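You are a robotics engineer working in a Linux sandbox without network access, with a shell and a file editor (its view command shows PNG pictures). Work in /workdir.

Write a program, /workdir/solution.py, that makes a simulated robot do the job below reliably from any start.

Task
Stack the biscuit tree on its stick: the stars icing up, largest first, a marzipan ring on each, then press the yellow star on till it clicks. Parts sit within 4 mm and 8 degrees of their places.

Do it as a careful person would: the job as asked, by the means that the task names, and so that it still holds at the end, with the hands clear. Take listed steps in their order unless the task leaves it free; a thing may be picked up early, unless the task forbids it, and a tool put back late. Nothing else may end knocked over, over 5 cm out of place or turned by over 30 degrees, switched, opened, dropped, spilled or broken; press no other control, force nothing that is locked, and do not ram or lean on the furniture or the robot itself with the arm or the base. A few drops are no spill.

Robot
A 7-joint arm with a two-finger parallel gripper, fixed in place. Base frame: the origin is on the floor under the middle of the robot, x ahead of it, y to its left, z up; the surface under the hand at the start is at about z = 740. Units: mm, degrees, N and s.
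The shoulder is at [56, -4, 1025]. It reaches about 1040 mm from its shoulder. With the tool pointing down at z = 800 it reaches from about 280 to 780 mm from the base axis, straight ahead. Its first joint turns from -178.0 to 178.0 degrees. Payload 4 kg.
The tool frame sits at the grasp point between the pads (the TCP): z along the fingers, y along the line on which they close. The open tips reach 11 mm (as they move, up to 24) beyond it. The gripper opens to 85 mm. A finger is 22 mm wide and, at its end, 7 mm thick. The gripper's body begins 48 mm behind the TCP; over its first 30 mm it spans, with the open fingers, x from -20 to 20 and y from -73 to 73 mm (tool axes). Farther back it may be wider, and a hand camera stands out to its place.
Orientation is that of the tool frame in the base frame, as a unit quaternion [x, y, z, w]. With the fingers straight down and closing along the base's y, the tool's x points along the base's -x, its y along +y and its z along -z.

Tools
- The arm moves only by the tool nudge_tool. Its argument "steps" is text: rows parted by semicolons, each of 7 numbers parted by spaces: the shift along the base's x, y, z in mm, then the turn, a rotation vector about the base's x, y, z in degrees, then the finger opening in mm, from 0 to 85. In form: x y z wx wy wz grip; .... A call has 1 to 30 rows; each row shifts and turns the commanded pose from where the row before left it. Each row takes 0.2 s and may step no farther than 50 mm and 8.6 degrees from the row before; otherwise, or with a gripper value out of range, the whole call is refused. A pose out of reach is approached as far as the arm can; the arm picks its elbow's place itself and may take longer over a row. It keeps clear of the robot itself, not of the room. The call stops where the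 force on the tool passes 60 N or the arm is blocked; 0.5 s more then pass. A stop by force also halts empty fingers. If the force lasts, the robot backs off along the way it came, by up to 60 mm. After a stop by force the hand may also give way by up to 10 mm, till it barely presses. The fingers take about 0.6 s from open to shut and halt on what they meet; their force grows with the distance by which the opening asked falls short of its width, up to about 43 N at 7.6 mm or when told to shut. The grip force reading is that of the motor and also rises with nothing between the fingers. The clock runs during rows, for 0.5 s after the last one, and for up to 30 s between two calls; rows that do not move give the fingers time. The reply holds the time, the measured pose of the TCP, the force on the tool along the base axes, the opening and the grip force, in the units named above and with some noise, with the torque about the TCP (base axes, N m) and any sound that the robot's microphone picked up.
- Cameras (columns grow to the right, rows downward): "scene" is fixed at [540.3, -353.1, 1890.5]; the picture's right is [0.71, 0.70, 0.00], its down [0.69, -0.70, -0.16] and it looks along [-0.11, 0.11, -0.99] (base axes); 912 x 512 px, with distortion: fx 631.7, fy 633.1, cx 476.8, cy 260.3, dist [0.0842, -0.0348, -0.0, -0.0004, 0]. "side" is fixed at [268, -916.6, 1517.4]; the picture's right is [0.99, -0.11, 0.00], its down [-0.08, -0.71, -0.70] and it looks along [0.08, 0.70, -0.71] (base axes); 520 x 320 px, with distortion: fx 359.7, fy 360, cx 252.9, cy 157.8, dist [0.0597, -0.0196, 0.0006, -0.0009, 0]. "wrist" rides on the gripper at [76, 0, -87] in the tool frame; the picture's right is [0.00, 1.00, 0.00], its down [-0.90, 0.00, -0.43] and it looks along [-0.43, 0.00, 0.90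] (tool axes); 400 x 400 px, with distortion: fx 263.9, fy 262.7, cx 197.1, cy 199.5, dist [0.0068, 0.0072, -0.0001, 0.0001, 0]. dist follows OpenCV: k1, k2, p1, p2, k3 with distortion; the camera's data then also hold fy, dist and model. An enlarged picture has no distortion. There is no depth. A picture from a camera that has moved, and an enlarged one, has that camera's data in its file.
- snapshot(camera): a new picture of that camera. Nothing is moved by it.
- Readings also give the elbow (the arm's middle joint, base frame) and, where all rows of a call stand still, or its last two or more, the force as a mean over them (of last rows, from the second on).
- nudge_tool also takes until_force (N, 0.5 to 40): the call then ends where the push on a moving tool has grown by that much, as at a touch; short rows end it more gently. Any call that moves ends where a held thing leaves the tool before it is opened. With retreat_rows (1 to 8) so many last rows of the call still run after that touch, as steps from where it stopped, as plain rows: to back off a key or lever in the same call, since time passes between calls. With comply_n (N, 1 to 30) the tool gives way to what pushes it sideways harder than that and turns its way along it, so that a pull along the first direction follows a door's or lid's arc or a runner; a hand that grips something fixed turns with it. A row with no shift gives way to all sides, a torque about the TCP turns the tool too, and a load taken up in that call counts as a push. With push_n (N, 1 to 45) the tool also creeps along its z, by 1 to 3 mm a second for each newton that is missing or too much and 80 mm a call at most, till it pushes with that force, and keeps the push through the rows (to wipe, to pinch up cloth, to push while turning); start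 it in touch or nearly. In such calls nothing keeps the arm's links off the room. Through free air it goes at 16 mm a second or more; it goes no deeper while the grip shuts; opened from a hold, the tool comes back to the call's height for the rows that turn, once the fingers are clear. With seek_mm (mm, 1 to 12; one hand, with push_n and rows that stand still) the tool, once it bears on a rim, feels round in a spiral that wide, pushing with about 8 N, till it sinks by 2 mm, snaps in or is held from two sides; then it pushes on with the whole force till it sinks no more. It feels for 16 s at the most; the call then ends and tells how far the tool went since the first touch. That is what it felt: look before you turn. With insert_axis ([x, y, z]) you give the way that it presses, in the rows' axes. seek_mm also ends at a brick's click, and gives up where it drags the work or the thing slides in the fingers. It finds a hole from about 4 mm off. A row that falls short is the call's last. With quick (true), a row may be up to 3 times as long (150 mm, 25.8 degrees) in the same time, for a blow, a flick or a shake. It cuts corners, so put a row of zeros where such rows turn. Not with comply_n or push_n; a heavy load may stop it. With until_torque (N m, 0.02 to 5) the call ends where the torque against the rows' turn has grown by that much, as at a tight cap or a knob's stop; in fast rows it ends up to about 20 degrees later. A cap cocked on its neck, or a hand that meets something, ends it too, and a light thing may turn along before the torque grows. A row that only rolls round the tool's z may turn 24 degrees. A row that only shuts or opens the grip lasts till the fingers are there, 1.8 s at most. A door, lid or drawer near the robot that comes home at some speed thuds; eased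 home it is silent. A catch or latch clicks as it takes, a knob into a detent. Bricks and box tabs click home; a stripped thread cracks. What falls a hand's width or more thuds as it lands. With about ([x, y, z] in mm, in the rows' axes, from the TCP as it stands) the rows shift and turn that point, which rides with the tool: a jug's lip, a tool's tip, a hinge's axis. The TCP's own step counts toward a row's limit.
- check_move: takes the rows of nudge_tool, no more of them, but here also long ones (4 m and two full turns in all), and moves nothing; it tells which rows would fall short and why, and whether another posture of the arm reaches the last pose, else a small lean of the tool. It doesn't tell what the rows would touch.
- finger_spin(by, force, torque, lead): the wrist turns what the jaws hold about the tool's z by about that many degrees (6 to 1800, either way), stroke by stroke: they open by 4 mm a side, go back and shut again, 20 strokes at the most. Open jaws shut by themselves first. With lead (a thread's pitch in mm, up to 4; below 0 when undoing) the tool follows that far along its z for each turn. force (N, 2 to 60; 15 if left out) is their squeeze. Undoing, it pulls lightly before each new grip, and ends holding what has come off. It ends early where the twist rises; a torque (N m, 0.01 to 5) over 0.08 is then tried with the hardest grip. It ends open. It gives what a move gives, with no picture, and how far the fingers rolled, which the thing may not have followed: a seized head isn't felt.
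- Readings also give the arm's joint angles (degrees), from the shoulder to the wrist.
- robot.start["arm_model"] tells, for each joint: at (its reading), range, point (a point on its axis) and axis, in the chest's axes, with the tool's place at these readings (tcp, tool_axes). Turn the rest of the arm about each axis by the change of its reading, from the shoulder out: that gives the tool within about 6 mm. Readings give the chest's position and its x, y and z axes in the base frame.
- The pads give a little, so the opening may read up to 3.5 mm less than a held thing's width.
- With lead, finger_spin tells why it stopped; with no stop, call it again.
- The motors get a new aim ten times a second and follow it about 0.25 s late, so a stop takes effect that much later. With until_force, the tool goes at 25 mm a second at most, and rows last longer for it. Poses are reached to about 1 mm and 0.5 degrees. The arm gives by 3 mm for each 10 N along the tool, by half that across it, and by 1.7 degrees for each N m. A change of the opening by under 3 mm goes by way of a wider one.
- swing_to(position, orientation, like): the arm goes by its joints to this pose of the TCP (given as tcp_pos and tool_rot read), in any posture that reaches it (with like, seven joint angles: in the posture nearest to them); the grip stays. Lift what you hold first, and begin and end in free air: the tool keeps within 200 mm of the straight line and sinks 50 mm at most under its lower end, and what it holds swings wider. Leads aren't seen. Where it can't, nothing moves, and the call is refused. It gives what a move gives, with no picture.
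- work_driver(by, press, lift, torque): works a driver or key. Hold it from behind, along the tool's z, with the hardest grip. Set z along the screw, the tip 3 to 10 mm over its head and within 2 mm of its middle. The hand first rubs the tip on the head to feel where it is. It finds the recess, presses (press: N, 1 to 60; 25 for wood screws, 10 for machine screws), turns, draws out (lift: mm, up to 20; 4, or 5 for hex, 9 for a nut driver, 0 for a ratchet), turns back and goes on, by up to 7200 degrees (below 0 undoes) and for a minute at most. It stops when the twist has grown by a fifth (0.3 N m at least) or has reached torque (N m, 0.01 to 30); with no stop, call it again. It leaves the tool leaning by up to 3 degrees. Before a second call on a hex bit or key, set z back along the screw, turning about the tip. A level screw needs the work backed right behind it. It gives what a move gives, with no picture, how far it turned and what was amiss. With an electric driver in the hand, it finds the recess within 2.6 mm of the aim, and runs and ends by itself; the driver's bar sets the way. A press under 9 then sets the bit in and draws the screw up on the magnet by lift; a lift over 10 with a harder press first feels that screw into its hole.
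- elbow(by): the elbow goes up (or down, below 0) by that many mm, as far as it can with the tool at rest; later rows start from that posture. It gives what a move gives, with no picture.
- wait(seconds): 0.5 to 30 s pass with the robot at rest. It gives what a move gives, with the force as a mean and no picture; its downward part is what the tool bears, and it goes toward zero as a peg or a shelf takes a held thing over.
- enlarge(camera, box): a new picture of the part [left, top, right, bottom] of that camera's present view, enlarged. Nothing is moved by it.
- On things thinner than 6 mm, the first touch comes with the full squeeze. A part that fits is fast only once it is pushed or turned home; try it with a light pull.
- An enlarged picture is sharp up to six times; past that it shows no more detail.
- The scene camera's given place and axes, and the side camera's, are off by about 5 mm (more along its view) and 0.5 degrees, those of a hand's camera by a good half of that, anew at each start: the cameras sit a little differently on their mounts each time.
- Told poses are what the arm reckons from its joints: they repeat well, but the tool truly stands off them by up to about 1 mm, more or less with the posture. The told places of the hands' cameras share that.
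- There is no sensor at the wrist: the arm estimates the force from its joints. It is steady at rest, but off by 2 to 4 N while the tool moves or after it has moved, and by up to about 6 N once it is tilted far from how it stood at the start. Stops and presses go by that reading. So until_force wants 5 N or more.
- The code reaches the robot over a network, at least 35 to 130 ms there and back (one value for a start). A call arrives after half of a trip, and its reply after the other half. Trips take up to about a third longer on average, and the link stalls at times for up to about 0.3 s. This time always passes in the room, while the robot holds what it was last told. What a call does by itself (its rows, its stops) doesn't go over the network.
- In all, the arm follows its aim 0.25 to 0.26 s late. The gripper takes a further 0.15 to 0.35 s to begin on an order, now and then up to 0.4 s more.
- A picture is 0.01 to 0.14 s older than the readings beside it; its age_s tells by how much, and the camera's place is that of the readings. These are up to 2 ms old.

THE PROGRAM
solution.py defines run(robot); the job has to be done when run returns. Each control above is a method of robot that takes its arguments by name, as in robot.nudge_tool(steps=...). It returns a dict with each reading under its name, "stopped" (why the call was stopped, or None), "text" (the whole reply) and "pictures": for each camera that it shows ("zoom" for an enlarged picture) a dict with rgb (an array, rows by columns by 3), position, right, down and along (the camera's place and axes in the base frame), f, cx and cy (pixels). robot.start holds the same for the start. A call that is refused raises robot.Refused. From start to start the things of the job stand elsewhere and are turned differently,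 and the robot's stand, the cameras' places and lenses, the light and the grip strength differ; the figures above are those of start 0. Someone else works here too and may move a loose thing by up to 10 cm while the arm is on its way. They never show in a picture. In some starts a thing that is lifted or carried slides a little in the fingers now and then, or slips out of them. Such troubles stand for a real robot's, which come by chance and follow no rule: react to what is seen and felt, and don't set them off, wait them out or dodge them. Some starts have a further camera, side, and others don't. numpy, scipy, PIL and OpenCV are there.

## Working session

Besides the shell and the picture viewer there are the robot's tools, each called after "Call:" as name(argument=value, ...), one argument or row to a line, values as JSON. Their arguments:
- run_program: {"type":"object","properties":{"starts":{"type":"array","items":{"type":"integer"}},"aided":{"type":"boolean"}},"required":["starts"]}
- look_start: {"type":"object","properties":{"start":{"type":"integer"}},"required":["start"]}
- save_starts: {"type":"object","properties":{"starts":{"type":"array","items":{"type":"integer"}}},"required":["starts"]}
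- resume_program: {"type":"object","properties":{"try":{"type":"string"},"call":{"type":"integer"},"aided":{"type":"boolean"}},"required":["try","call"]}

Start 0 reads:
time: 0.0
tcp_pos: [501.4, -20.9, 1060.6]
tool_rot: [0.002, 1.0, 0.0, 0.001]
force: [0.0, 0.0, 0.0]
moment: [0.0, 0.0, 0.0]
grip_width: 85.2
grasp_force: 0.1
joint angles: [-44.9, 47.3, -93.5, 80.1, 48.1, 99.2, 139.7]
elbow: [267.2, -223.9, 1315.1]
chest position: [-0.0, -0.2, 1024.7]
chest axes: [[1.0, -0.0002, 0.0], [0.0002, 1.0, 0.0], [0.0, 0.0, 1.0]]
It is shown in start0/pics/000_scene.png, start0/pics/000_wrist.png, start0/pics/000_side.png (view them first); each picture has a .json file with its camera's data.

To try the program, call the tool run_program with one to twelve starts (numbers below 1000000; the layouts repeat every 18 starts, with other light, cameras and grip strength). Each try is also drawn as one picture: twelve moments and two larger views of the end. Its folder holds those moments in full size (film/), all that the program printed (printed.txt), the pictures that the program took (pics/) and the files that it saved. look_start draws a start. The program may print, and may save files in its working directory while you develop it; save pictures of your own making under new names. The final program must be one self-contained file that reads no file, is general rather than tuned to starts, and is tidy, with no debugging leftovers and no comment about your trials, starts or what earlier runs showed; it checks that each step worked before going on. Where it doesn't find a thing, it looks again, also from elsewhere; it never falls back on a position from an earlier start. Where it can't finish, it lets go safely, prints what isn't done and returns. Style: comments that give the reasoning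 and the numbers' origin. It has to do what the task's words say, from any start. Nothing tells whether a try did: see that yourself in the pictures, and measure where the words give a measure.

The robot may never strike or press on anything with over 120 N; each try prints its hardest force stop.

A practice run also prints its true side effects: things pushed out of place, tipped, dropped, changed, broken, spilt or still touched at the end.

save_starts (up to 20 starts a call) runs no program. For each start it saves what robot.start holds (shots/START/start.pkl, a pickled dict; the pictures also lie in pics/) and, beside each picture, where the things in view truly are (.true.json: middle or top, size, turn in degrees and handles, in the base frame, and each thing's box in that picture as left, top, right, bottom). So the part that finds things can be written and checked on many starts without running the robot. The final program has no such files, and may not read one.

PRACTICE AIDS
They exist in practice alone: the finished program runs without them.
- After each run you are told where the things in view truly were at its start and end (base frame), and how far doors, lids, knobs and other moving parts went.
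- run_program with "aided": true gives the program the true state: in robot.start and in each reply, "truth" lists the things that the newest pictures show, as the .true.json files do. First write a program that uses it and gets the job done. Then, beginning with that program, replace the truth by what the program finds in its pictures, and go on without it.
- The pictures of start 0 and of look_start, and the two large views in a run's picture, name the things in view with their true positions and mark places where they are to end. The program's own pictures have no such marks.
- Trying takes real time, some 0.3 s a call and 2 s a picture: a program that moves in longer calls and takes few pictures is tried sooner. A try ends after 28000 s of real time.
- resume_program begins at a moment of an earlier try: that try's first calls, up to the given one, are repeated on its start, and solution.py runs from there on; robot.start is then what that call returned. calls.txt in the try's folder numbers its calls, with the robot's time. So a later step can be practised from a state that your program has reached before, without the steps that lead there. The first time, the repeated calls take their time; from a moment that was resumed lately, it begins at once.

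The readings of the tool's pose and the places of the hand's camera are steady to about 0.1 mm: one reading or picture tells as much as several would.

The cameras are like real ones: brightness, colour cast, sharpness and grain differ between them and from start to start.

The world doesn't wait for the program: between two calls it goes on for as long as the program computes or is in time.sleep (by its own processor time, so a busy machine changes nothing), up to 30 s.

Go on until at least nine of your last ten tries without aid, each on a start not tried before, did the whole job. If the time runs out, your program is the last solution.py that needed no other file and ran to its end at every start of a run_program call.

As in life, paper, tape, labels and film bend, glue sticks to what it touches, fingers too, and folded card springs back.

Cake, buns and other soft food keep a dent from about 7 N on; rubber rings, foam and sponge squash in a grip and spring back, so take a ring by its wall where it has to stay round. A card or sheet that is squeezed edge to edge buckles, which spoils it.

```bash
cd /workdir; ls -laR . | head -50; cat start0/pics/*.json; nproc; free -g
```

```text
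.:
total 16
drwxr-xr-x  4 agent agent 4096 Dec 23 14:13 .
drwxr-xr-x 22 root  root  4096 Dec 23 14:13 ..
drwxr-xr-x  2 agent agent 4096 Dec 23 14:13 pics
drwxr-xr-x  3 agent agent 4096 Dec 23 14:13 start0

./pics:
total 8
drwxr-xr-x 2 agent agent 4096 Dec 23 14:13 .
drwxr-xr-x 4 agent agent 4096 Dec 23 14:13 ..

./start0:
total 12
drwxr-xr-x 3 agent agent 4096 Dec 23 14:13 .
drwxr-xr-x 4 agent agent 4096 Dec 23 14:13 ..
drwxr-xr-x 2 agent agent 4096 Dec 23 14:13 pics

./start0/pics:
total 1448
drwxr-xr-x 2 agent agent   4096 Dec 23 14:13 .
drwxr-xr-x 3 agent agent   4096 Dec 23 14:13 ..
-rw-r--r-- 1 agent agent    273 Jan  1  1970 000_scene.json
-rw-r--r-- 1 agent agent 836821 Jan  1  1970 000_scene.png
-rw-r--r-- 1 agent agent    275 Jan  1  1970 000_side.json
-rw-r--r-- 1 agent agent 318687 Jan  1  1970 000_side.png
-rw-r--r-- 1 agent agent    271 Jan  1  1970 000_wrist.json
-rw-r--r-- 1 agent agent 303025 Jan  1  1970 000_wrist.png
{"position": [540.3, -353.1, 1890.5], "right": [0.7108, 0.7034, 0.0], "down": [0.6946, -0.7019, -0.1574], "along": [-0.1107, 0.1119, -0.9875], "f": 631.7, "cx": 476.8, "cy": 260.3, "fy": 633.1, "dist": [0.0842, -0.0348, -0.0, -0.0004, 0], "model": "radial", "age_s": 0.115}{"position": [268.0, -916.6, 1517.4], "right": [0.9937, -0.1119, 0.0], "down": [-0.0795, -0.7065, -0.7032], "along": [0.0787, 0.6988, -0.711], "f": 359.7, "cx": 252.9, "cy": 157.8, "fy": 360.0, "dist": [0.0597, -0.0196, 0.0006, -0.0009, 0], "model": "radial", "age_s": 0.116}{"position": [425.5, -20.1, 1146.7], "right": [0.0031, 1.0, 0.0003], "down": [0.9021, -0.0029, 0.4315], "along": [0.4315, -0.001, -0.9021], "f": 263.9, "cx": 197.1, "cy": 199.5, "fy": 262.7, "dist": [0.0068, 0.0072, -0.0001, 0.0001, 0], "model": "radial", "age_s": 0.117}2
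               total        used        free      shared  buff/cache   available
Mem:               3           0           3           0           0           3
Swap:              0           0           0
```

View /workdir/start0/pics/000_scene.png

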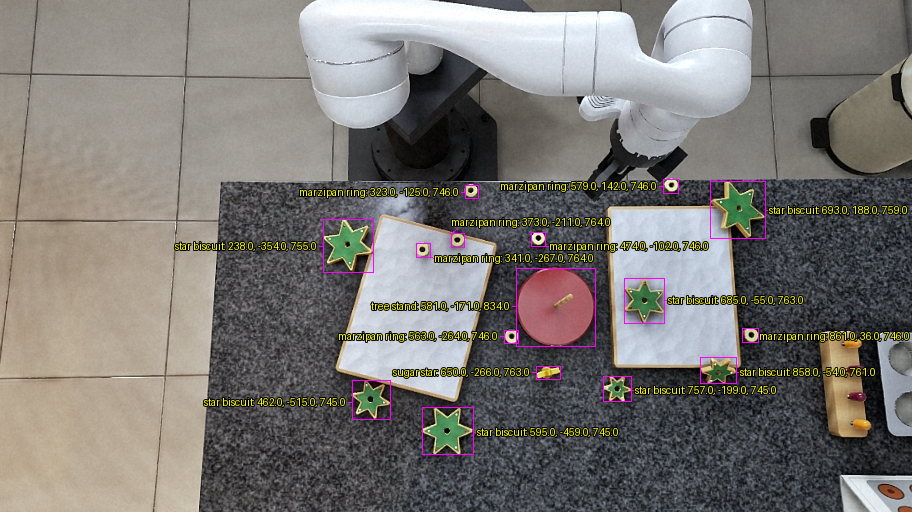

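View /workdir/start0/pics/000_wrist.png

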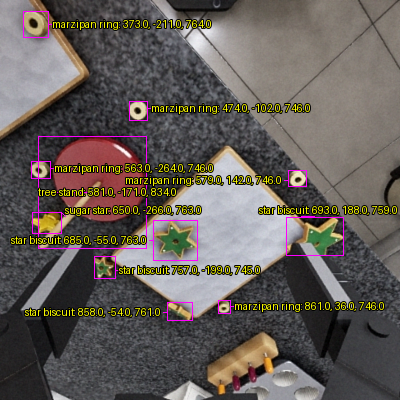

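View /workdir/start0/pics/000_side.png

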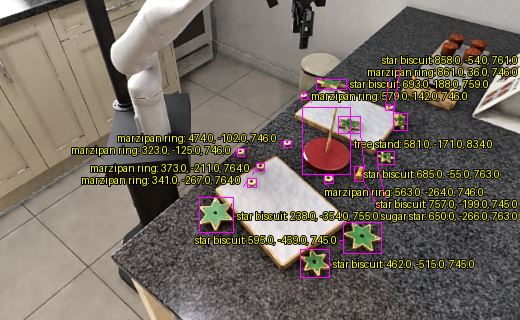

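Call:
save_starts(
  starts=[0,1,2,3,4,5,6,7,8,9,10,11,12,13,14,15,16,17],
)

```text
shots/0: start.pkl, pics/000_scene.true.json, pics/000_wrist.true.json, pics/000_side.true.json
shots/1: start.pkl, pics/000_scene.true.json, pics/000_wrist.true.json, pics/000_side.true.json
shots/2: start.pkl, pics/000_scene.true.json, pics/000_wrist.true.json, pics/000_side.true.json
shots/3: start.pkl, pics/000_scene.true.json, pics/000_wrist.true.json, pics/000_side.true.json
shots/4: start.pkl, pics/000_scene.true.json, pics/000_wrist.true.json, pics/000_side.true.json
shots/5: start.pkl, pics/000_scene.true.json, pics/000_wrist.true.json, pics/000_side.true.json
shots/6: start.pkl, pics/000_scene.true.json, pics/000_wrist.true.json, pics/000_side.true.json
shots/7: start.pkl, pics/000_scene.true.json, pics/000_wrist.true.json, pics/000_side.true.json
shots/8: start.pkl, pics/000_scene.true.json, pics/000_wrist.true.json, pics/000_side.true.json
shots/9: start.pkl, pics/000_scene.true.json, pics/000_wrist.true.json, pics/000_side.true.json
shots/10: start.pkl, pics/000_scene.true.json, pics/000_wrist.true.json, pics/000_side.true.json
shots/11: start.pkl, pics/000_scene.true.json, pics/000_wrist.true.json, pics/000_side.true.json
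shots/12: start.pkl, pics/000_scene.true.json, pics/000_wrist.true.json, pics/000_side.true.json
shots/13: start.pkl, pics/000_scene.true.json, pics/000_wrist.true.json, pics/000_side.true.json
shots/14: start.pkl, pics/000_scene.true.json, pics/000_wrist.true.json, pics/000_side.true.json
shots/15: start.pkl, pics/000_scene.true.json, pics/000_wrist.true.json, pics/000_side.true.json
shots/16: start.pkl, pics/000_scene.true.json, pics/000_wrist.true.json, pics/000_side.true.json
shots/17: start.pkl, pics/000_scene.true.json, pics/000_wrist.true.json, pics/000_side.true.json
```

```bash
cd /workdir; ls -R shots/0 shots/1; cat shots/0/pics/000_scene.true.json; python3 -c "
import pickle
d=pickle.load(open('shots/0/start.pkl','rb'))
for k,v in d.items():
    if k!='pictures': print(k,v)
for k,v in d['pictures'].items(): print(k,{a:(b if a!='rgb' else b.shape) for a,b in v.items()})
"; python3 -V; pip list 2>/dev/null
```

```text
shots/0:
pics
start.pkl

shots/0/pics:
000_scene.json
000_scene.png
000_scene.true.json
000_side.json
000_side.png
000_side.true.json
000_wrist.json
000_wrist.png
000_wrist.true.json

shots/1:
pics
start.pkl

shots/1/pics:
000_scene.json
000_scene.png
000_scene.true.json
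000_side.json
000_side.png
000_side.true.json
000_wrist.json
000_wrist.png
000_wrist.true.json
{"time_s": 0.0, "things": [{"name": "tree stand", "centre": [581.0, -171.0, 834.0], "size": [140.0, 140.0, 187.0], "yaw": -133.0, "tilt": 0, "foot_top_z": [740.0, 927.0], "box": [516, 268, 595, 346]}, {"name": "star biscuit", "centre": [693.0, 188.0, 759.0], "size": [108.0, 95.0, 10.0], "yaw": 152.0, "tilt": 18, "foot_top_z": [740.0, 779.0], "box": [710, 181, 765, 238]}, {"name": "marzipan ring", "centre": [579.0, 142.0, 746.0], "size": [24.0, 23.0, 12.0], "yaw": -81.0, "tilt": 0, "foot_top_z": [740.0, 752.0], "box": [663, 179, 678, 193]}, {"name": "star biscuit", "centre": [238.0, -354.0, 755.0], "size": [98.0, 87.0, 10.0], "yaw": 146.0, "tilt": 12, "foot_top_z": [738.0, 772.0], "box": [323, 219, 373, 272]}, {"name": "marzipan ring", "centre": [563.0, -264.0, 746.0], "size": [24.0, 23.0, 12.0], "yaw": -74.0, "tilt": 180, "foot_top_z": [740.0, 752.0], "box": [504, 330, 518, 343]}, {"name": "star biscuit", "centre": [595.0, -459.0, 745.0], "size": [88.0, 78.0, 10.0], "yaw": 164.0, "tilt": 0, "foot_top_z": [740.0, 750.0], "box": [422, 407, 473, 454]}, {"name": "marzipan ring", "centre": [861.0, 36.0, 746.0], "size": [24.0, 23.0, 12.0], "yaw": 78.0, "tilt": 0, "foot_top_z": [740.0, 752.0], "box": [742, 328, 758, 342]}, {"name": "star biscuit", "centre": [685.0, -55.0, 763.0], "size": [78.0, 69.0, 10.0], "yaw": 11.0, "tilt": 0, "foot_top_z": [758.0, 768.0], "box": [624, 278, 664, 323]}, {"name": "marzipan ring", "centre": [341.0, -267.0, 764.0], "size": [24.0, 23.0, 12.0], "yaw": -77.0, "tilt": 0, "foot_top_z": [758.0, 770.0], "box": [416, 243, 430, 257]}, {"name": "star biscuit", "centre": [462.0, -515.0, 745.0], "size": [68.0, 61.0, 10.0], "yaw": -29.0, "tilt": 0, "foot_top_z": [740.0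, 750.0], "box": [352, 380, 390, 419]}, {"name": "marzipan ring", "centre": [474.0, -102.0, 746.0], "size": [24.0, 23.0, 12.0], "yaw": -86.0, "tilt": 0, "foot_top_z": [740.0, 752.0], "box": [531, 232, 545, 246]}, {"name": "star biscuit", "centre": [858.0, -54.0, 761.0], "size": [58.0, 52.0, 10.0], "yaw": -135.0, "tilt": 40, "foot_top_z": [740.0, 781.0], "box": [700, 357, 736, 383]}, {"name": "marzipan ring", "centre": [373.0, -211.0, 764.0], "size": [24.0, 23.0, 12.0], "yaw": -168.0, "tilt": 0, "foot_top_z": [758.0, 770.0], "box": [451, 233, 464, 247]}, {"name": "star biscuit", "centre": [757.0, -199.0, 745.0], "size": [48.0, 43.0, 10.0], "yaw": -79.0, "tilt": 0, "foot_top_z": [740.0, 750.0], "box": [603, 376, 631, 401]}, {"name": "marzipan ring", "centre": [323.0, -125.0, 746.0], "size": [24.0, 23.0, 12.0], "yaw": -148.0, "tilt": 0, "foot_top_z": [740.0, 752.0], "box": [465, 185, 478, 198]}, {"name": "sugar star", "centre": [650.0, -266.0, 763.0], "size": [41.0, 20.0, 47.0], "yaw": 59.0, "tilt": 0, "foot_top_z": [740.0, 787.0], "box": [536, 366, 560, 379]}]}stopped None
text time: 0.0
tcp_pos: [501.4, -20.9, 1060.6]
tool_rot: [0.002, 1.0, 0.0, 0.001]
force: [0.0, 0.0, 0.0]
moment: [0.0, 0.0, 0.0]
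grip_width: 85.2
grasp_force: 0.1
joint angles: [-44.9, 47.3, -93.5, 80.1, 48.1, 99.2, 139.7]
elbow: [267.2, -223.9, 1315.1]
chest position: [-0.0, -0.2, 1024.7]
chest axes: [[1.0, -0.0002, 0.0], [0.0002, 1.0, 0.0], [0.0, 0.0, 1.0]]
time 0.0
tcp_pos [501.4, -20.9, 1060.6]
tool_rot [0.002, 1.0, 0.0, 0.001]
force [0.0, 0.0, 0.0]
moment [0.0, 0.0, 0.0]
grip_width 85.2
grasp_force 0.1
joint angles [-44.9, 47.3, -93.5, 80.1, 48.1, 99.2, 139.7]
elbow [267.2, -223.9, 1315.1]
chest position [-0.0, -0.2, 1024.7]
chest axes [[1.0, -0.0002, 0.0], [0.0002, 1.0, 0.0], [0.0, 0.0, 1.0]]
arm_model {'at': [-44.91, 47.31, -93.54, 80.1, 48.07, 99.2, 139.7], 'range': [[-175.0, 175.0], [-126.0, 126.0], [-175.0, 175.0], [2.0, 145.0], [-175.0, 175.0], [-117.0, 117.0], [-175.0, 175.0]], 'point': [[60.0, 0.0, -128.4], [56.2, -3.8, 0.0], [161.2, -117.5, 142.6], [267.4, -223.9, 290.0], [421.3, -88.5, 328.2], [501.1, -21.0, 345.3], [501.3, -20.8, 177.9]], 'axis': [[0.0, 0.0, 1.0], [0.706, 0.7082, 0.0], [-0.5205, 0.519, -0.678], [-0.5228, 0.4341, 0.7336], [-0.7545, -0.6362, -0.1612], [-0.6446, 0.7646, -0.0008], [-0.0016, -0.0003, 1.0]], 'slides': [False, False, False, False, False, False, False], 'tcp': [501.5, -20.8, 35.8], 'tool_axes': [[-1.0, 0.003, -0.0016], [0.003, 1.0, 0.0003], [0.0016, 0.0003, -1.0]]}
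scene {'position': array([ 540.3, -353.1, 1890.5]), 'right': array([0.7108, 0.7034, 0.    ]), 'down': array([ 0.6946, -0.7019, -0.1574]), 'along': array([-0.1107,  0.1119, -0.9875]), 'f': 631.7, 'cx': 476.8, 'cy': 260.3, 'fy': 633.1, 'dist': array([ 0.0842, -0.0348, -0.    , -0.0004,  0.    ]), 'model': 'radial', 'age_s': 0.115, 'rgb': (512, 912, 3)}
wrist {'position': array([ 425.5,  -20.1, 1146.7]), 'right': array([3.1e-03, 1.0e+00, 3.0e-04]), 'down': array([ 0.9021, -0.0029,  0.4315]), 'along': array([ 0.4315, -0.001 , -0.9021]), 'f': 263.9, 'cx': 197.1, 'cy': 199.5, 'fy': 262.7, 'dist': array([ 0.0068,  0.0072, -0.0001,  0.0001,  0.    ]), 'model': 'radial', 'age_s': 0.117, 'rgb': (400, 400, 3)}
side {'position': array([ 268. , -916.6, 1517.4]), 'right': array([ 0.9937, -0.1119,  0.    ]), 'down': array([-0.0795, -0.7065, -0.7032]), 'along': array([ 0.0787,  0.6988, -0.711 ]), 'f': 359.7, 'cx': 252.9, 'cy': 157.8, 'fy': 360.0, 'dist': array([ 0.0597, -0.0196,  0.0006, -0.0009,  0.    ]), 'model': 'radial', 'age_s': 0.116, 'rgb': (320, 520, 3)}
Python 3.13.15
```

```bash
cd /workdir; python3 -c "
import cv2,numpy,scipy; print(cv2.__version__,numpy.__version__,scipy.__version__)
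import pickle,json,glob,numpy as np
for s in range(18):
    d=pickle.load(open(f'shots/{s}/start.pkl','rb'))
    print('==',s,d['tcp_pos'],d['tool_rot'],d['joint angles'],d['chest position'],[(k,v['rgb'].shape,v['f'],v['position'].tolist()) for k,v in d['pictures'].items()])
    T={}
    for f in glob.glob(f'shots/{s}/pics/*.true.json'):
        for t in json.load(open(f))['things']:
            T.setdefault((t['name'],tuple(t['centre'])),(t,[]))[1].append(f.split('_')[1][:2])
    for k,(t,c) in sorted(T.items(),key=lambda a:(a[0][0],-a[1][0]['size'][0])):
        print('  ',t['name'][:12],[int(x) for x in t['centre']],[int(x) for x in t['size']],int(t['yaw']),t['tilt'],[int(x) for x in t['foot_top_z']],'' if 'sc' in c else 'NOT IN SCENE', int(np.hypot(*t['centre'][:2])))
"; python3 -c "import torch" ; python3 -c "import sklearn"; python3 -c "import matplotlib"; which gcc
```

```text
4.12.0 2.3.5 1.16.1
== 0 [501.4, -20.9, 1060.6] [0.002, 1.0, 0.0, 0.001] [-44.9, 47.3, -93.5, 80.1, 48.1, 99.2, 139.7] [-0.0, -0.2, 1024.7] [('scene', (512, 912, 3), 631.7, [540.3, -353.1, 1890.5]), ('wrist', (400, 400, 3), 263.9, [425.5, -20.1, 1146.7]), ('side', (320, 520, 3), 359.7, [268.0, -916.6, 1517.4])]
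   marzipan rin [579, 142, 746] [24, 23, 12] -81 0 [740, 752]  596
   marzipan rin [563, -264, 746] [24, 23, 12] -74 180 [740, 752]  621
   marzipan rin [861, 36, 746] [24, 23, 12] 78 0 [740, 752]  861
   marzipan rin [341, -267, 764] [24, 23, 12] -77 0 [758, 770]  433
   marzipan rin [474, -102, 746] [24, 23, 12] -86 0 [740, 752]  484
   marzipan rin [373, -211, 764] [24, 23, 12] -168 0 [758, 770]  428
   marzipan rin [323, -125, 746] [24, 23, 12] -148 0 [740, 752]  346
   star biscuit [693, 188, 759] [108, 95, 10] 152 18 [740, 779]  718
   star biscuit [238, -354, 755] [98, 87, 10] 146 12 [738, 772]  426
   star biscuit [595, -459, 745] [88, 78, 10] 164 0 [740, 750]  751
   star biscuit [685, -55, 763] [78, 69, 10] 11 0 [758, 768]  687
   star biscuit [462, -515, 745] [68, 61, 10] -29 0 [740, 750]  691
   star biscuit [858, -54, 761] [58, 52, 10] -135 40 [740, 781]  859
   star biscuit [757, -199, 745] [48, 43, 10] -79 0 [740, 750]  782
   sugar star [650, -266, 763] [41, 20, 47] 59 0 [740, 787]  702
   tree stand [581, -171, 834] [140, 140, 187] -133 0 [740, 927]  605
== 1 [451.3, 88.4, 1094.3] [0.0, 1.0, 0.0, 0.0] [-32.5, 24.9, -69.6, 82.3, 23.3, 88.6, 144.2] [-0.1, 0.1, 1024.9] [('scene', (512, 912, 3), 607.6, [422.8, -96.1, 1829.7]), ('wrist', (400, 400, 3), 263.9, [375.7, 88.2, 1180.7]), ('side', (320, 520, 3), 352.5, [-58.1, -422.9, 1612.1])]
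   marzipan rin [722, 33, 746] [24, 23, 12] 5 0 [740, 752]  722
   marzipan rin [714, -231, 764] [24, 23, 12] -81 0 [758, 770]  750
   marzipan rin [478, -259, 746] [24, 23, 12] 175 180 [740, 752]  543
   marzipan rin [520, -218, 746] [24, 23, 12] -92 0 [740, 752]  563
   marzipan rin [259, -441, 746] [24, 23, 12] 72 0 [740, 752]  511
   marzipan rin [418, -171, 746] [24, 23, 12] -101 0 [740, 752]  451
   marzipan rin [392, -581, 746] [24, 23, 12] -68 0 [740, 752]  700
   star biscuit [776, -356, 745] [108, 95, 10] 24 0 [740, 750]  853
   star biscuit [307, -520, 745] [98, 87, 10] -49 0 [740, 750]  603
   star biscuit [573, -486, 760] [88, 78, 10] -111 21 [736, 784]  751
   star biscuit [841, -113, 763] [78, 69, 10] 140 0 [758, 768]  848
   star biscuit [364, -320, 763] [68, 61, 10] 134 0 [758, 768]  484
   star biscuit [824, 28, 745] [58, 52, 10] 2 0 [740, 750]  824
   star biscuit [863, -222, 745] [48, 43, 10] 155 0 [740, 750]  891
   sugar star [433, -226, 763] [41, 20, 47] 45 0 [740, 787]  488
   tree stand [593, -301, 834] [140, 140, 187] 47 0 [740, 927]  665
== 2 [517.8, -165.5, 997.8] [0.0, 1.0, 0.0, 0.0] [4.9, 29.5, 40.4, 82.2, -19.3, 75.3, -143.3] [0.1, 0.0, 1024.9] [('scene', (512, 912, 3), 693.4, [496.5, 68.7, 2179.7]), ('wrist', (400, 400, 3), 263.9, [441.0, -166.0, 1084.2]), ('side', (320, 520, 3), 377.1, [116.5, -686.1, 1546.5])]
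   marzipan rin [821, 20, 764] [24, 23, 12] 115 0 [758, 770]  821
   marzipan rin [488, -6, 746] [24, 23, 12] 19 0 [740, 752]  488
   marzipan rin [534, 59, 746] [24, 23, 12] -48 0 [740, 752]  537
   marzipan rin [454, -164, 746] [24, 23, 12] -9 180 [740, 752]  482
   marzipan rin [511, -301, 764] [24, 23, 12] 117 0 [758, 770]  593
   marzipan rin [470, -79, 746] [24, 23, 12] 164 0 [740, 752]  476
   marzipan rin [341, -268, 764] [24, 23, 12] -119 0 [758, 770]  433
   star biscuit [802, -183, 745] [108, 95, 10] 92 0 [740, 750]  822
   star biscuit [379, -416, 763] [98, 87, 10] 47 0 [758, 768]  562
   star biscuit [580, -495, 756] [88, 78, 10] -66 15 [740, 773]  762
   star biscuit [899, 82, 762] [78, 69, 10] -58 30 [739, 785]  902
   star biscuit [420, -519, 761] [68, 61, 10] -66 32 [740, 782]  667
   star biscuit [893, -55, 763] [58, 52, 10] -89 0 [758, 768]  894
   star biscuit [768, -24, 763] [48, 43, 10] -77 0 [758, 768]  768
   sugar star [220, -257, 763] [41, 20, 47] 118 0 [740, 787]  338
   tree stand [610, -116, 834] [140, 140, 187] -129 0 [740, 927]  620
== 3 [523.6, 4.1, 1015.2] [0.0, 1.0, 0.0, 0.001] [-34.5, 34.5, -60.4, 82.4, 30.0, 80.2, 153.5] [-0.0, 0.0, 1025.0] [('scene', (512, 912, 3), 597.9, [841.7, -294.6, 1794.1]), ('wrist', (400, 400, 3), 263.9, [446.5, 3.9, 1101.0]), ('side', (320, 520, 3), 394.5, [101.0, -774.1, 1444.9])]
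   marzipan rin [647, 197, 746] [24, 23, 12] -90 0 [740, 752]  676
   marzipan rin [466, -88, 746] [24, 23, 12] 140 0 [740, 752]  474
   marzipan rin [730, 204, 764] [24, 23, 12] -55 0 [758, 770]  757
   marzipan rin [672, -224, 746] [24, 23, 12] 103 0 [740, 752]  708
   marzipan rin [242, -182, 746] [24, 23, 12] -38 180 [740, 752]  302
   marzipan rin [345, -252, 764] [24, 23, 12] 73 0 [758, 770]  427
   marzipan rin [426, -377, 764] [24, 23, 12] 36 0 [758, 770]  568
   star biscuit [779, -10, 763] [108, 95, 10] -134 0 [758, 768]  779
   star biscuit [512, 7, 745] [98, 87, 10] 142 0 [740, 750]  512
   star biscuit [473, -296, 763] [88, 78, 10] 144 0 [758, 768]  557
   star biscuit [846, 174, 755] [78, 69, 10] -48 17 [740, 771]  863
   star biscuit [302, -338, 763] [68, 61, 10] -148 0 [758, 768]  453
   star biscuit [684, 98, 763] [58, 52, 10] -145 0 [758, 768]  690
   star biscuit [868, -103, 745] [48, 43, 10] 77 0 [740, 750]  874
   sugar star [608, -342, 763] [41, 20, 47] -146 0 [740, 787]  697
   tree stand [625, -100, 834] [140, 140, 187] -126 0 [740, 927]  632
== 4 [515.5, -171.2, 1016.7] [0.001, 1.0, 0.0, 0.0] [3.5, 28.5, 39.5, 79.8, -18.1, 78.2, -143.7] [0.2, -0.0, 1024.8] [('scene', (512, 912, 3), 605.5, [523.3, -500.1, 1830.0]), ('wrist', (400, 400, 3), 263.9, [438.4, -170.7, 1102.6]), ('side', (320, 520, 3), 366.5, [-126.3, -770.0, 1486.8])]
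   marzipan rin [704, 66, 746] [24, 23, 12] 162 0 [740, 752]  707
   marzipan rin [809, -52, 746] [24, 23, 12] 11 0 [740, 752]  810
   marzipan rin [791, -124, 764] [24, 23, 12] 34 0 [758, 770]  800
   marzipan rin [584, -191, 746] [24, 23, 12] -129 0 [740, 752]  614
   marzipan rin [147, -358, 746] [24, 23, 12] 74 0 [740, 752]  387
   marzipan rin [398, -391, 764] [24, 23, 12] -140 0 [758, 770]  557
   marzipan rin [170, -433, 746] [24, 23, 12] 68 0 [740, 752]  465
   star biscuit [732, -258, 760] [108, 95, 10] -57 17 [737, 783]  776
   star biscuit [473, -149, 745] [98, 87, 10] -135 0 [740, 750]  495
   star biscuit [338, -307, 758] [88, 78, 10] 83 18 [739, 778]  456
   star biscuit [645, -33, 763] [78, 69, 10] -43 0 [758, 768]  645
   star biscuit [315, -654, 754] [68, 61, 10] 18 18 [736, 772]  725
   star biscuit [667, -364, 745] [58, 52, 10] -86 0 [740, 750]  759
   star biscuit [608, 58, 757] [48, 43, 10] 146 31 [738, 775]  610
   sugar star [582, -402, 763] [41, 20, 47] 55 0 [740, 787]  707
   tree stand [541, -293, 834] [140, 140, 187] -136 0 [740, 927]  615
== 5 [432.3, 157.3, 1013.6] [0.0, 1.0, 0.0, 0.001] [-7.9, 19.8, -41.7, 94.1, 13.8, 71.3, 143.4] [-0.0, 0.0, 1024.9] [('scene', (512, 912, 3), 503.6, [471.2, 82.6, 1868.6]), ('wrist', (400, 400, 3), 263.9, [355.2, 157.1, 1100.0]), ('side', (320, 520, 3), 308.2, [1262.8, 178.4, 1501.0])]
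   marzipan rin [554, 45, 746] [24, 23, 12] 97 0 [740, 752]  555
   marzipan rin [698, 160, 746] [24, 23, 12] 178 0 [740, 752]  716
   marzipan rin [755, 176, 764] [24, 23, 12] 21 0 [758, 770]  775
   marzipan rin [544, -97, 746] [24, 23, 12] -63 0 [740, 752]  552
   marzipan rin [706, -311, 746] [24, 23, 12] 130 0 [740, 752]  771
   marzipan rin [408, -293, 764] [24, 23, 12] -33 0 [758, 770]  502
   marzipan rin [451, -313, 764] [24, 23, 12] 9 0 [758, 770]  548
   star biscuit [921, -72, 759] [108, 95, 10] 41 17 [739, 779]  923
   star biscuit [295, -383, 745] [98, 87, 10] -42 0 [740, 750]  483
   star biscuit [606, -412, 763] [88, 78, 10] -32 0 [758, 768]  732
   star biscuit [873, 138, 745] [78, 69, 10] 153 0 [740, 750]  883
   star biscuit [513, -522, 755] [68, 61, 10] -112 20 [735, 775]  731
   star biscuit [798, 77, 763] [58, 52, 10] 69 0 [758, 768]  801
   star biscuit [592, 3, 754] [48, 43, 10] -45 26 [740, 768]  592
   sugar star [292, -230, 763] [41, 20, 47] -106 0 [740, 787]  371
   tree stand [635, -173, 834] [140, 140, 187] -135 0 [740, 927]  658
== 6 [396.6, -344.9, 998.7] [0.001, 1.0, 0.0, 0.0] [-44.0, 25.6, 2.8, 82.1, -1.3, 72.3, -133.1] [-0.1, -0.0, 1024.7] [('scene', (512, 912, 3), 619.8, [546.1, -11.9, 2224.1]), ('wrist', (400, 400, 3), 263.9, [320.8, -344.5, 1085.3]), ('side', (320, 520, 3), 348.8, [747.5, 630.6, 1388.7])]
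   marzipan rin [945, -34, 746] [24, 23, 12] -91 0 [740, 752]  945
   marzipan rin [723, -243, 746] [24, 23, 12] -67 0 [740, 752]  762
   marzipan rin [692, -45, 764] [24, 23, 12] -34 0 [758, 770]  693
   marzipan rin [534, -134, 746] [24, 23, 12] 161 0 [740, 752]  550
   marzipan rin [474, -149, 746] [24, 23, 12] 36 0 [740, 752]  496
   marzipan rin [368, -137, 746] [24, 23, 12] 56 0 [740, 752]  392
   marzipan rin [394, -290, 764] [24, 23, 12] 117 0 [758, 770]  489
   star biscuit [763, -115, 763] [108, 95, 10] -135 0 [758, 768]  771
   star biscuit [323, -385, 763] [98, 87, 10] -144 0 [758, 768]  502
   star biscuit [554, -493, 755] [88, 78, 10] -69 13 [738, 771]  741
   star biscuit [726, 118, 763] [78, 69, 10] 113 0 [758, 768]  735
   star biscuit [405, -554, 761] [68, 61, 10] 58 30 [735, 788]  686
   star biscuit [568, -72, 745] [58, 52, 10] 161 0 [740, 750]  572
   star biscuit [843, -197, 745] [48, 43, 10] -86 0 [740, 750]  865
   sugar star [685, -151, 763] [41, 20, 47] -39 0 [740, 787]  701
   tree stand [612, -216, 834] [140, 140, 187] -135 0 [740, 927]  648
== 7 [475.5, -35.6, 1086.3] [0.002, 1.0, 0.001, 0.0] [-50.2, 33.1, -79.4, 80.7, 32.3, 92.1, 153.8] [0.1, 0.2, 1024.5] [('scene', (512, 912, 3), 600.9, [379.0, -333.0, 1863.0]), ('wrist', (400, 400, 3), 263.9, [398.4, -35.1, 1172.8]), ('side', (320, 520, 3), 369.9, [-92.8, -595.2, 1570.7])]
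   marzipan rin [455, -148, 746] [24, 23, 12] -150 0 [740, 752]  478
   marzipan rin [452, -21, 746] [24, 23, 12] 77 0 [740, 752]  452
   marzipan rin [528, -71, 746] [24, 23, 12] 122 0 [740, 752]  532
   marzipan rin [373, -503, 764] [24, 23, 12] 4 0 [758, 770]  626
   marzipan rin [366, -176, 751] [24, 23, 12] 133 90 [736, 766]  406
   marzipan rin [436, -279, 764] [24, 23, 12] -158 0 [758, 770]  517
   marzipan rin [394, -142, 746] [24, 23, 12] 41 0 [740, 752]  418
   star biscuit [818, -99, 758] [108, 95, 10] -87 14 [735, 780]  823
   star biscuit [361, -329, 763] [98, 87, 10] 138 0 [758, 768]  488
   star biscuit [519, -417, 757] [88, 78, 10] -120 16 [738, 776]  665
   star biscuit [736, 110, 761] [78, 69, 10] -44 27 [739, 782]  744
   star biscuit [232, -448, 745] [68, 61, 10] -16 0 [740, 750]  504
   star biscuit [679, 192, 745] [58, 52, 10] -32 0 [740, 750]  705
   star biscuit [721, -252, 745] [48, 43, 10] -156 0 [740, 750]  763
   sugar star [174, -290, 763] [41, 20, 47] 63 0 [740, 787]  338
   tree stand [562, -200, 834] [140, 140, 187] -146 0 [740, 927]  596
== 8 [309.8, -340.0, 1030.6] [0.0, 1.0, 0.0, 0.0] [-53.1, 16.6, 1.0, 89.7, -0.3, 73.8, -125.8] [0.1, 0.1, 1024.7] [('scene', (512, 912, 3), 693.4, [376.3, 177.8, 2222.7]), ('wrist', (400, 400, 3), 263.9, [232.8, -339.8, 1116.8]), ('side', (320, 520, 3), 387.8, [346.9, 663.3, 1511.0])]
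   marzipan rin [494, -90, 746] [24, 23, 12] 13 0 [740, 752]  502
   marzipan rin [698, 252, 746] [24, 23, 12] -40 0 [740, 752]  742
   marzipan rin [465, -43, 746] [24, 23, 12] -97 0 [740, 752]  466
   marzipan rin [322, -129, 746] [24, 23, 12] 130 0 [740, 752]  346
   marzipan rin [504, -200, 764] [24, 23, 12] -23 0 [758, 770]  542
   marzipan rin [532, -427, 746] [24, 23, 12] 87 0 [740, 752]  682
   marzipan rin [416, -397, 764] [24, 23, 12] -52 0 [758, 770]  575
   star biscuit [763, -45, 763] [108, 95, 10] -135 0 [758, 768]  764
   star biscuit [410, -274, 763] [98, 87, 10] -97 0 [758, 768]  493
   star biscuit [616, -329, 756] [88, 78, 10] -149 15 [738, 773]  698
   star biscuit [778, 204, 754] [78, 69, 10] 99 14 [737, 772]  804
   star biscuit [234, -319, 745] [68, 61, 10] 40 0 [740, 750]  395
   star biscuit [581, 0, 745] [58, 52, 10] -146 0 [740, 750]  581
   star biscuit [526, 72, 745] [48, 43, 10] -73 0 [740, 750]  530
   sugar star [708, -193, 763] [41, 20, 47] 67 0 [740, 787]  733
   tree stand [612, -145, 834] [140, 140, 187] -135 0 [740, 927]  628
== 9 [456.5, 56.4, 1048.1] [0.0, 1.0, 0.0, 0.0] [-35.6, 24.4, -64.0, 89.7, 22.2, 79.9, 149.7] [-0.1, -0.2, 1024.9] [('scene', (512, 912, 3), 643.9, [730.0, -401.6, 1817.0]), ('wrist', (400, 400, 3), 263.9, [380.5, 55.9, 1134.1]), ('side', (320, 520, 3), 297.1, [1257.5, 103.0, 1478.6])]
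   marzipan rin [809, -167, 746] [24, 23, 12] 172 0 [740, 752]  826
   marzipan rin [919, 66, 746] [24, 23, 12] 47 0 [740, 752]  921
   marzipan rin [613, 160, 746] [24, 23, 12] 86 180 [740, 752]  633
   marzipan rin [519, -69, 746] [24, 23, 12] 51 0 [740, 752]  523
   marzipan rin [452, -80, 746] [24, 23, 12] -51 0 [740, 752]  459
   marzipan rin [228, -278, 746] [24, 23, 12] 85 0 [740, 752]  359
   marzipan rin [424, -250, 764] [24, 23, 12] -11 0 [758, 770]  492
   star biscuit [770, -52, 763] [108, 95, 10] -132 0 [758, 768]  771
   star biscuit [272, -360, 745] [98, 87, 10] -30 0 [740, 750]  451
   star biscuit [574, -374, 756] [88, 78, 10] 131 14 [739, 772]  685
   star biscuit [744, 207, 756] [78, 69, 10] -79 17 [736, 776]  772
   star biscuit [509, -453, 745] [68, 61, 10] 71 0 [740, 750]  681
   star biscuit [904, -1, 763] [58, 52, 10] 42 0 [758, 768]  904
   star biscuit [655, -282, 745] [48, 43, 10] 158 0 [740, 750]  713
   sugar star [402, -175, 781] [41, 20, 47] -35 0 [758, 805]  438
   tree stand [589, -152, 834] [140, 140, 187] -134 0 [740, 927]  608
== 10 [509.4, -189.7, 989.6] [0.0, 1.0, 0.0, 0.0] [1.2, 29.8, 39.3, 82.9, -19.1, 74.0, -140.4] [-0.1, 0.2, 1025.0] [('scene', (512, 912, 3), 619.1, [219.1, -493.1, 1860.8]), ('wrist', (400, 400, 3), 263.9, [432.6, -189.0, 1076.1]), ('side', (320, 520, 3), 428.9, [-719.3, -442.6, 1718.7])]
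   marzipan rin [735, -515, 746] [24, 23, 12] -71 0 [740, 752]  897
   marzipan rin [390, -599, 746] [24, 23, 12] 14 0 [740, 752]  714
   marzipan rin [474, -375, 746] [24, 23, 12] -55 0 [740, 752]  604
   marzipan rin [430, -657, 746] [24, 23, 12] -55 0 [740, 752]  785
   marzipan rin [471, -519, 746] [24, 23, 12] 94 0 [740, 752]  700
   marzipan rin [291, -337, 746] [24, 23, 12] 24 0 [740, 752]  445
   marzipan rin [119, -662, 746] [24, 23, 12] 175 0 [740, 752]  672
   star biscuit [548, -608, 763] [108, 95, 10] -164 0 [758, 768]  818
   star biscuit [114, -481, 763] [98, 87, 10] -157 0 [758, 768]  494
   star biscuit [260, -685, 745] [88, 78, 10] -90 0 [740, 750]  732
   star biscuit [610, -469, 763] [78, 69, 10] 169 0 [758, 768]  769
   star biscuit [-9, -534, 745] [68, 61, 10] -105 0 [740, 750]  534
   star biscuit [717, -612, 759] [58, 52, 10] -161 32 [737, 782]  942
   star biscuit [688, -326, 745] [48, 43, 10] 83 0 [740, 750]  761
   sugar star [30, -430, 763] [41, 20, 47] 89 0 [740, 787]  431
   tree stand [362, -481, 834] [140, 140, 187] 86 0 [740, 927]  602
== 11 [477.8, -102.9, 993.2] [0.001, 1.0, 0.0, 0.0] [16.3, 22.4, 43.0, 94.0, -16.1, 70.0, -150.0] [-0.0, -0.0, 1024.7] [('scene', (512, 912, 3), 693.4, [479.9, -501.0, 2217.7]), ('wrist', (400, 400, 3), 263.9, [402.1, -103.7, 1079.5]), ('side', (320, 520, 3), 373.8, [153.0, -639.1, 1712.4])]
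   marzipan rin [685, 37, 764] [24, 23, 12] 123 0 [758, 770]  685
   marzipan rin [987, -5, 746] [24, 23, 12] -11 0 [740, 752]  987
   marzipan rin [379, -88, 746] [24, 23, 12] 64 0 [740, 752]  389
   marzipan rin [290, -220, 764] [24, 23, 12] -139 0 [758, 770]  364
   marzipan rin [419, -487, 746] [24, 23, 12] -82 0 [740, 752]  642
   marzipan rin [368, -201, 764] [24, 23, 12] -81 0 [758, 770]  419
   marzipan rin [182, -267, 746] [24, 23, 12] -67 0 [740, 752]  323
   star biscuit [488, -40, 745] [108, 95, 10] -50 0 [740, 750]  489
   star biscuit [213, -394, 755] [98, 87, 10] 135 12 [739, 770]  447
   star biscuit [504, -399, 763] [88, 78, 10] 141 0 [758, 768]  642
   star biscuit [870, -53, 763] [78, 69, 10] -44 0 [758, 768]  871
   star biscuit [303, -468, 759] [68, 61, 10] 124 27 [740, 777]  557
   star biscuit [773, 138, 755] [58, 52, 10] -103 22 [738, 773]  785
   star biscuit [441, -150, 745] [48, 43, 10] -57 0 [740, 750]  465
   sugar star [361, -416, 781] [41, 20, 47] -79 0 [758, 805]  550
   tree stand [579, -183, 834] [140, 140, 187] -132 0 [740, 927]  607
== 12 [454.8, -66.9, 1093.0] [0.0, 1.0, 0.0, -0.001] [8.2, 12.2, 23.1, 84.7, -4.8, 84.1, -165.1] [-0.1, 0.0, 1024.8] [('scene', (512, 912, 3), 598.6, [629.2, -408.3, 1803.5]), ('wrist', (400, 400, 3), 263.9, [379.0, -67.1, 1179.1]), ('side', (320, 520, 3), 336.5, [1253.6, -71.6, 1413.8])]
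   marzipan rin [682, -127, 764] [24, 23, 12] 129 0 [758, 770]  693
   marzipan rin [355, -154, 746] [24, 23, 12] 75 0 [740, 752]  386
   marzipan rin [647, 119, 746] [24, 23, 12] 82 0 [740, 752]  657
   marzipan rin [561, -113, 746] [24, 23, 12] -12 0 [740, 752]  572
   marzipan rin [253, -258, 746] [24, 23, 12] -167 0 [740, 752]  361
   marzipan rin [486, -102, 746] [24, 23, 12] -48 0 [740, 752]  496
   marzipan rin [177, -330, 746] [24, 23, 12] 164 0 [740, 752]  374
   star biscuit [677, -348, 745] [108, 95, 10] -129 0 [740, 750]  761
   star biscuit [314, -405, 763] [98, 87, 10] -113 0 [758, 768]  512
   star biscuit [516, -503, 745] [88, 78, 10] -94 0 [740, 750]  720
   star biscuit [752, -202, 763] [78, 69, 10] -93 0 [758, 768]  778
   star biscuit [377, -553, 763] [68, 61, 10] 67 0 [758, 768]  669
   star biscuit [748, 92, 745] [58, 52, 10] 131 0 [740, 750]  753
   star biscuit [846, 13, 745] [48, 43, 10] -76 0 [740, 750]  846
   sugar star [500, -141, 763] [41, 20, 47] 52 0 [740, 787]  519
   tree stand [542, -258, 834] [140, 140, 187] -134 0 [740, 927]  600
== 13 [527.2, -86.6, 1058.2] [-0.001, 1.0, 0.0, 0.001] [10.3, 24.5, 33.4, 76.2, -13.3, 83.1, -157.6] [0.0, -0.1, 1024.9] [('scene', (512, 912, 3), 624.6, [599.1, 241.4, 1812.9]), ('wrist', (400, 400, 3), 263.9, [451.0, -86.3, 1144.3]), ('side', (320, 520, 3), 346.1, [1036.2, -172.8, 1417.4])]
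   marzipan rin [73, 415, 746] [24, 23, 12] 40 0 [740, 752]  421
   marzipan rin [420, 575, 746] [24, 23, 12] -121 0 [740, 752]  712
   marzipan rin [389, 653, 746] [24, 23, 12] -35 180 [740, 752]  760
   marzipan rin [502, 2, 764] [24, 23, 12] 163 0 [758, 770]  502
   marzipan rin [646, -81, 746] [24, 23, 12] 46 0 [740, 752]  651
   marzipan rin [687, -26, 746] [24, 23, 12] -76 0 [740, 752]  687
   marzipan rin [762, 88, 746] [24, 23, 12] 120 0 [740, 752]  767
   star biscuit [351, 495, 763] [108, 95, 10] 39 0 [758, 768]  606
   star biscuit [605, 35, 763] [98, 87, 10] -42 0 [758, 768]  606
   star biscuit [617, 230, 763] [88, 78, 10] -28 0 [758, 768]  658
   star biscuit [170, 549, 756] [78, 69, 10] -81 17 [736, 776]  574
   star biscuit [708, 151, 763] [68, 61, 10] -151 0 [758, 768]  723
   star biscuit [330, 341, 758] [58, 52, 10] 54 32 [740, 777]  474
   star biscuit [323, 165, 745] [48, 43, 10] -178 0 [740, 750]  362
   sugar star [516, 416, 763] [41, 20, 47] -126 0 [740, 787]  662
   tree stand [441, 270, 834] [140, 140, 187] -46 0 [740, 927]  517
== 14 [463.0, -144.4, 1021.0] [0.0, 1.0, -0.001, 0.001] [15.3, 21.9, 50.2, 91.2, -17.2, 75.0, -142.6] [-0.0, -0.0, 1024.7] [('scene', (512, 912, 3), 466.3, [348.6, -445.9, 1820.8]), ('wrist', (400, 400, 3), 263.9, [386.3, -143.6, 1107.0]), ('side', (320, 520, 3), 428.9, [-429.9, -672.7, 1696.2])]
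   marzipan rin [721, 133, 746] [24, 23, 12] 13 0 [740, 752]  733
   marzipan rin [749, 98, 746] [24, 23, 12] 116 0 [740, 752]  755
   marzipan rin [646, -47, 764] [24, 23, 12] -18 0 [758, 770]  647
   marzipan rin [288, -317, 746] [24, 23, 12] -6 0 [740, 752]  428
   marzipan rin [455, -223, 746] [24, 23, 12] 52 0 [740, 752]  506
   marzipan rin [315, -195, 746] [24, 23, 12] 93 0 [740, 752]  370
   marzipan rin [192, -424, 746] [24, 23, 12] 24 0 [740, 752]  465
   star biscuit [756, -364, 745] [108, 95, 10] 36 0 [740, 750]  839
   star biscuit [340, -498, 763] [98, 87, 10] 75 0 [758, 768]  602
   star biscuit [608, -497, 755] [88, 78, 10] -57 15 [735, 774]  785
   star biscuit [815, -65, 763] [78, 69, 10] -158 0 [758, 768]  817
   star biscuit [414, -595, 763] [68, 61, 10] 62 0 [758, 768]  724
   star biscuit [540, -86, 745] [58, 52, 10] 126 0 [740, 750]  546
   star biscuit [943, -156, 745] [48, 43, 10] -158 0 [740, 750]  955
   sugar star [458, -318, 781] [41, 20, 47] 98 0 [758, 805]  557
   tree stand [569, -273, 834] [140, 140, 187] -137 0 [740, 927]  631
== 15 [452.1, -285.1, 1029.2] [-0.001, 1.0, -0.001, 0.0] [-19.8, 25.8, 26.1, 78.2, -11.2, 78.5, -134.1] [0.1, -0.1, 1024.7] [('scene', (512, 912, 3), 519.2, [721.3, -391.6, 1779.1]), ('wrist', (400, 400, 3), 263.9, [376.5, -285.2, 1115.3]), ('side', (320, 520, 3), 353.2, [473.5, 484.4, 1482.3])]
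   marzipan rin [894, -153, 746] [24, 23, 12] -131 0 [740, 752]  906
   marzipan rin [836, -34, 764] [24, 23, 12] 115 0 [758, 770]  836
   marzipan rin [648, -364, 746] [24, 23, 12] -100 0 [740, 752]  743
   marzipan rin [166, -380, 746] [24, 23, 12] 110 0 [740, 752]  414
   marzipan rin [269, -335, 746] [24, 23, 12] -54 0 [740, 752]  429
   marzipan rin [570, -369, 746] [24, 23, 12] -144 0 [740, 752]  679
   marzipan rin [392, -280, 764] [24, 23, 12] -15 0 [758, 770]  481
   star biscuit [624, -78, 763] [108, 95, 10] -31 0 [758, 768]  628
   star biscuit [296, -524, 755] [98, 87, 10] 136 13 [740, 770]  601
   star biscuit [552, -521, 756] [88, 78, 10] 60 15 [738, 774]  759
   star biscuit [785, -258, 745] [78, 69, 10] 25 0 [740, 750]  826
   star biscuit [415, -478, 763] [68, 61, 10] 93 0 [758, 768]  633
   star biscuit [595, -244, 745] [58, 52, 10] 64 0 [740, 750]  643
   star biscuit [656, 79, 763] [48, 43, 10] -150 0 [758, 768]  660
   sugar star [348, -430, 781] [41, 20, 47] -75 0 [758, 805]  553
   tree stand [460, -155, 834] [140, 140, 187] 46 0 [740, 927]  485
== 16 [123.3, -407.5, 1084.1] [0.0, 1.0, 0.0, 0.0] [-81.0, 13.8, 0.4, 83.5, -0.1, 82.7, -98.5] [-0.0, -0.1, 1024.9] [('scene', (512, 912, 3), 559.0, [678.6, -423.7, 1821.4]), ('wrist', (400, 400, 3), 263.9, [47.3, -407.1, 1170.2]), ('side', (320, 520, 3), 286.4, [1107.9, 200.7, 1443.0])]
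   marzipan rin [530, -199, 751] [24, 23, 12] 103 90 [735, 768]  566
   marzipan rin [663, -113, 764] [24, 23, 12] -17 0 [758, 770]  672
   marzipan rin [544, -41, 746] [24, 23, 12] -155 0 [740, 752]  545
   marzipan rin [525, -437, 764] [24, 23, 12] 83 0 [758, 770]  683
   marzipan rin [526, -586, 746] [24, 23, 12] 74 0 [740, 752]  787
   marzipan rin [328, -512, 764] [24, 23, 12] 9 0 [758, 770]  608
   marzipan rin [491, -262, 746] [24, 23, 12] -71 0 [740, 752]  556
   star biscuit [723, -164, 763] [108, 95, 10] 50 0 [758, 768]  741
   star biscuit [435, -474, 763] [98, 87, 10] 55 0 [758, 768]  643
   star biscuit [592, -514, 755] [88, 78, 10] -114 13 [738, 771]  784
   star biscuit [817, -31, 745] [78, 69, 10] -134 0 [740, 750]  817
   star biscuit [314, -607, 745] [68, 61, 10] -34 0 [740, 750]  683
   star biscuit [885, -251, 745] [58, 52, 10] -74 0 [740, 750]  919
   star biscuit [440, -208, 745] [48, 43, 10] -53 0 [740, 750]  486
   sugar star [246, -525, 763] [41, 20, 47] 177 0 [740, 787]  579
   tree stand [576, -322, 834] [140, 140, 187] -135 0 [740, 927]  659
== 17 [230.0, 398.3, 1045.8] [0.001, 1.0, 0.001, 0.0] [66.1, 17.5, -0.8, 85.5, 0.2, 76.9, 113.0] [-0.1, 0.0, 1024.7] [('scene', (512, 912, 3), 693.4, [831.6, 382.0, 2074.4]), ('wrist', (400, 400, 3), 263.9, [153.9, 397.4, 1131.9]), ('side', (320, 520, 3), 349.5, [585.7, -369.0, 1494.8])]
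   marzipan rin [82, 362, 746] [24, 23, 12] -12 0 [740, 752]  371
   marzipan rin [348, 612, 746] [24, 23, 12] 127 0 [740, 752]  704
   marzipan rin [129, 631, 746] [24, 23, 12] 13 0 [740, 752]  644
   marzipan rin [593, 186, 764] [24, 23, 12] -31 0 [758, 770]  621
   marzipan rin [466, -23, 746] [24, 23, 12] -33 0 [740, 752]  466
   marzipan rin [420, 226, 764] [24, 23, 12] 32 0 [758, 770]  476
   marzipan rin [361, 93, 746] [24, 23, 12] -149 0 [740, 752]  372
   star biscuit [257, 661, 760] [108, 95, 10] 113 17 [737, 784]  709
   star biscuit [523, 57, 763] [98, 87, 10] -131 0 [758, 768]  526
   star biscuit [544, 278, 763] [88, 78, 10] 1 0 [758, 768]  610
   star biscuit [314, 288, 745] [78, 69, 10] -43 0 [740, 750]  426
   star biscuit [691, 252, 754] [68, 61, 10] 14 18 [736, 773]  735
   star biscuit [9, 496, 745] [58, 52, 10] -100 0 [740, 750]  496
   star biscuit [240, 522, 763] [48, 43, 10] 44 0 [758, 768]  574
   sugar star [565, -23, 763] [41, 20, 47] 99 0 [740, 787]  565
   tree stand [444, 409, 834] [140, 140, 187] 42 0 [740, 927]  603Traceback (most recent call last):
  File "<string>", line 1, in <module>
    import torch
ModuleNotFoundError: No module named 'torch'
Traceback (most recent call last):
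  File "<string>", line 1, in <module>
    import sklearn
ModuleNotFoundError: No module named 'sklearn'
Traceback (most recent call last):
  File "<string>", line 1, in <module>
    import matplotlib
ModuleNotFoundError: No module named 'matplotlib'
which: no gcc in (/usr/local/sbin:/usr/local/bin:/usr/sbin:/usr/bin:/sbin:/bin)
```

```bash
cd /workdir; mkdir -p v; python3 -c "
import cv2,pickle,numpy as np
ims=[]
for s in range(18):
    d=pickle.load(open(f'shots/{s}/start.pkl','rb'))
    im=d['pictures']['scene']['rgb'][:,:,::-1].copy()
    im=cv2.resize(im,(912,512))
    cv2.putText(im,str(s),(10,30),0,1,(0,255,255),2)
    ims.append(im)
for k in range(3):
    a=ims[k*6:k*6+6]
    cv2.imwrite(f'v/m{k}.jpg',np.vstack([np.hstack(a[i:i+2]) for i in (0,2,4)]),[1,92])
"
```

```text
(no output)
```

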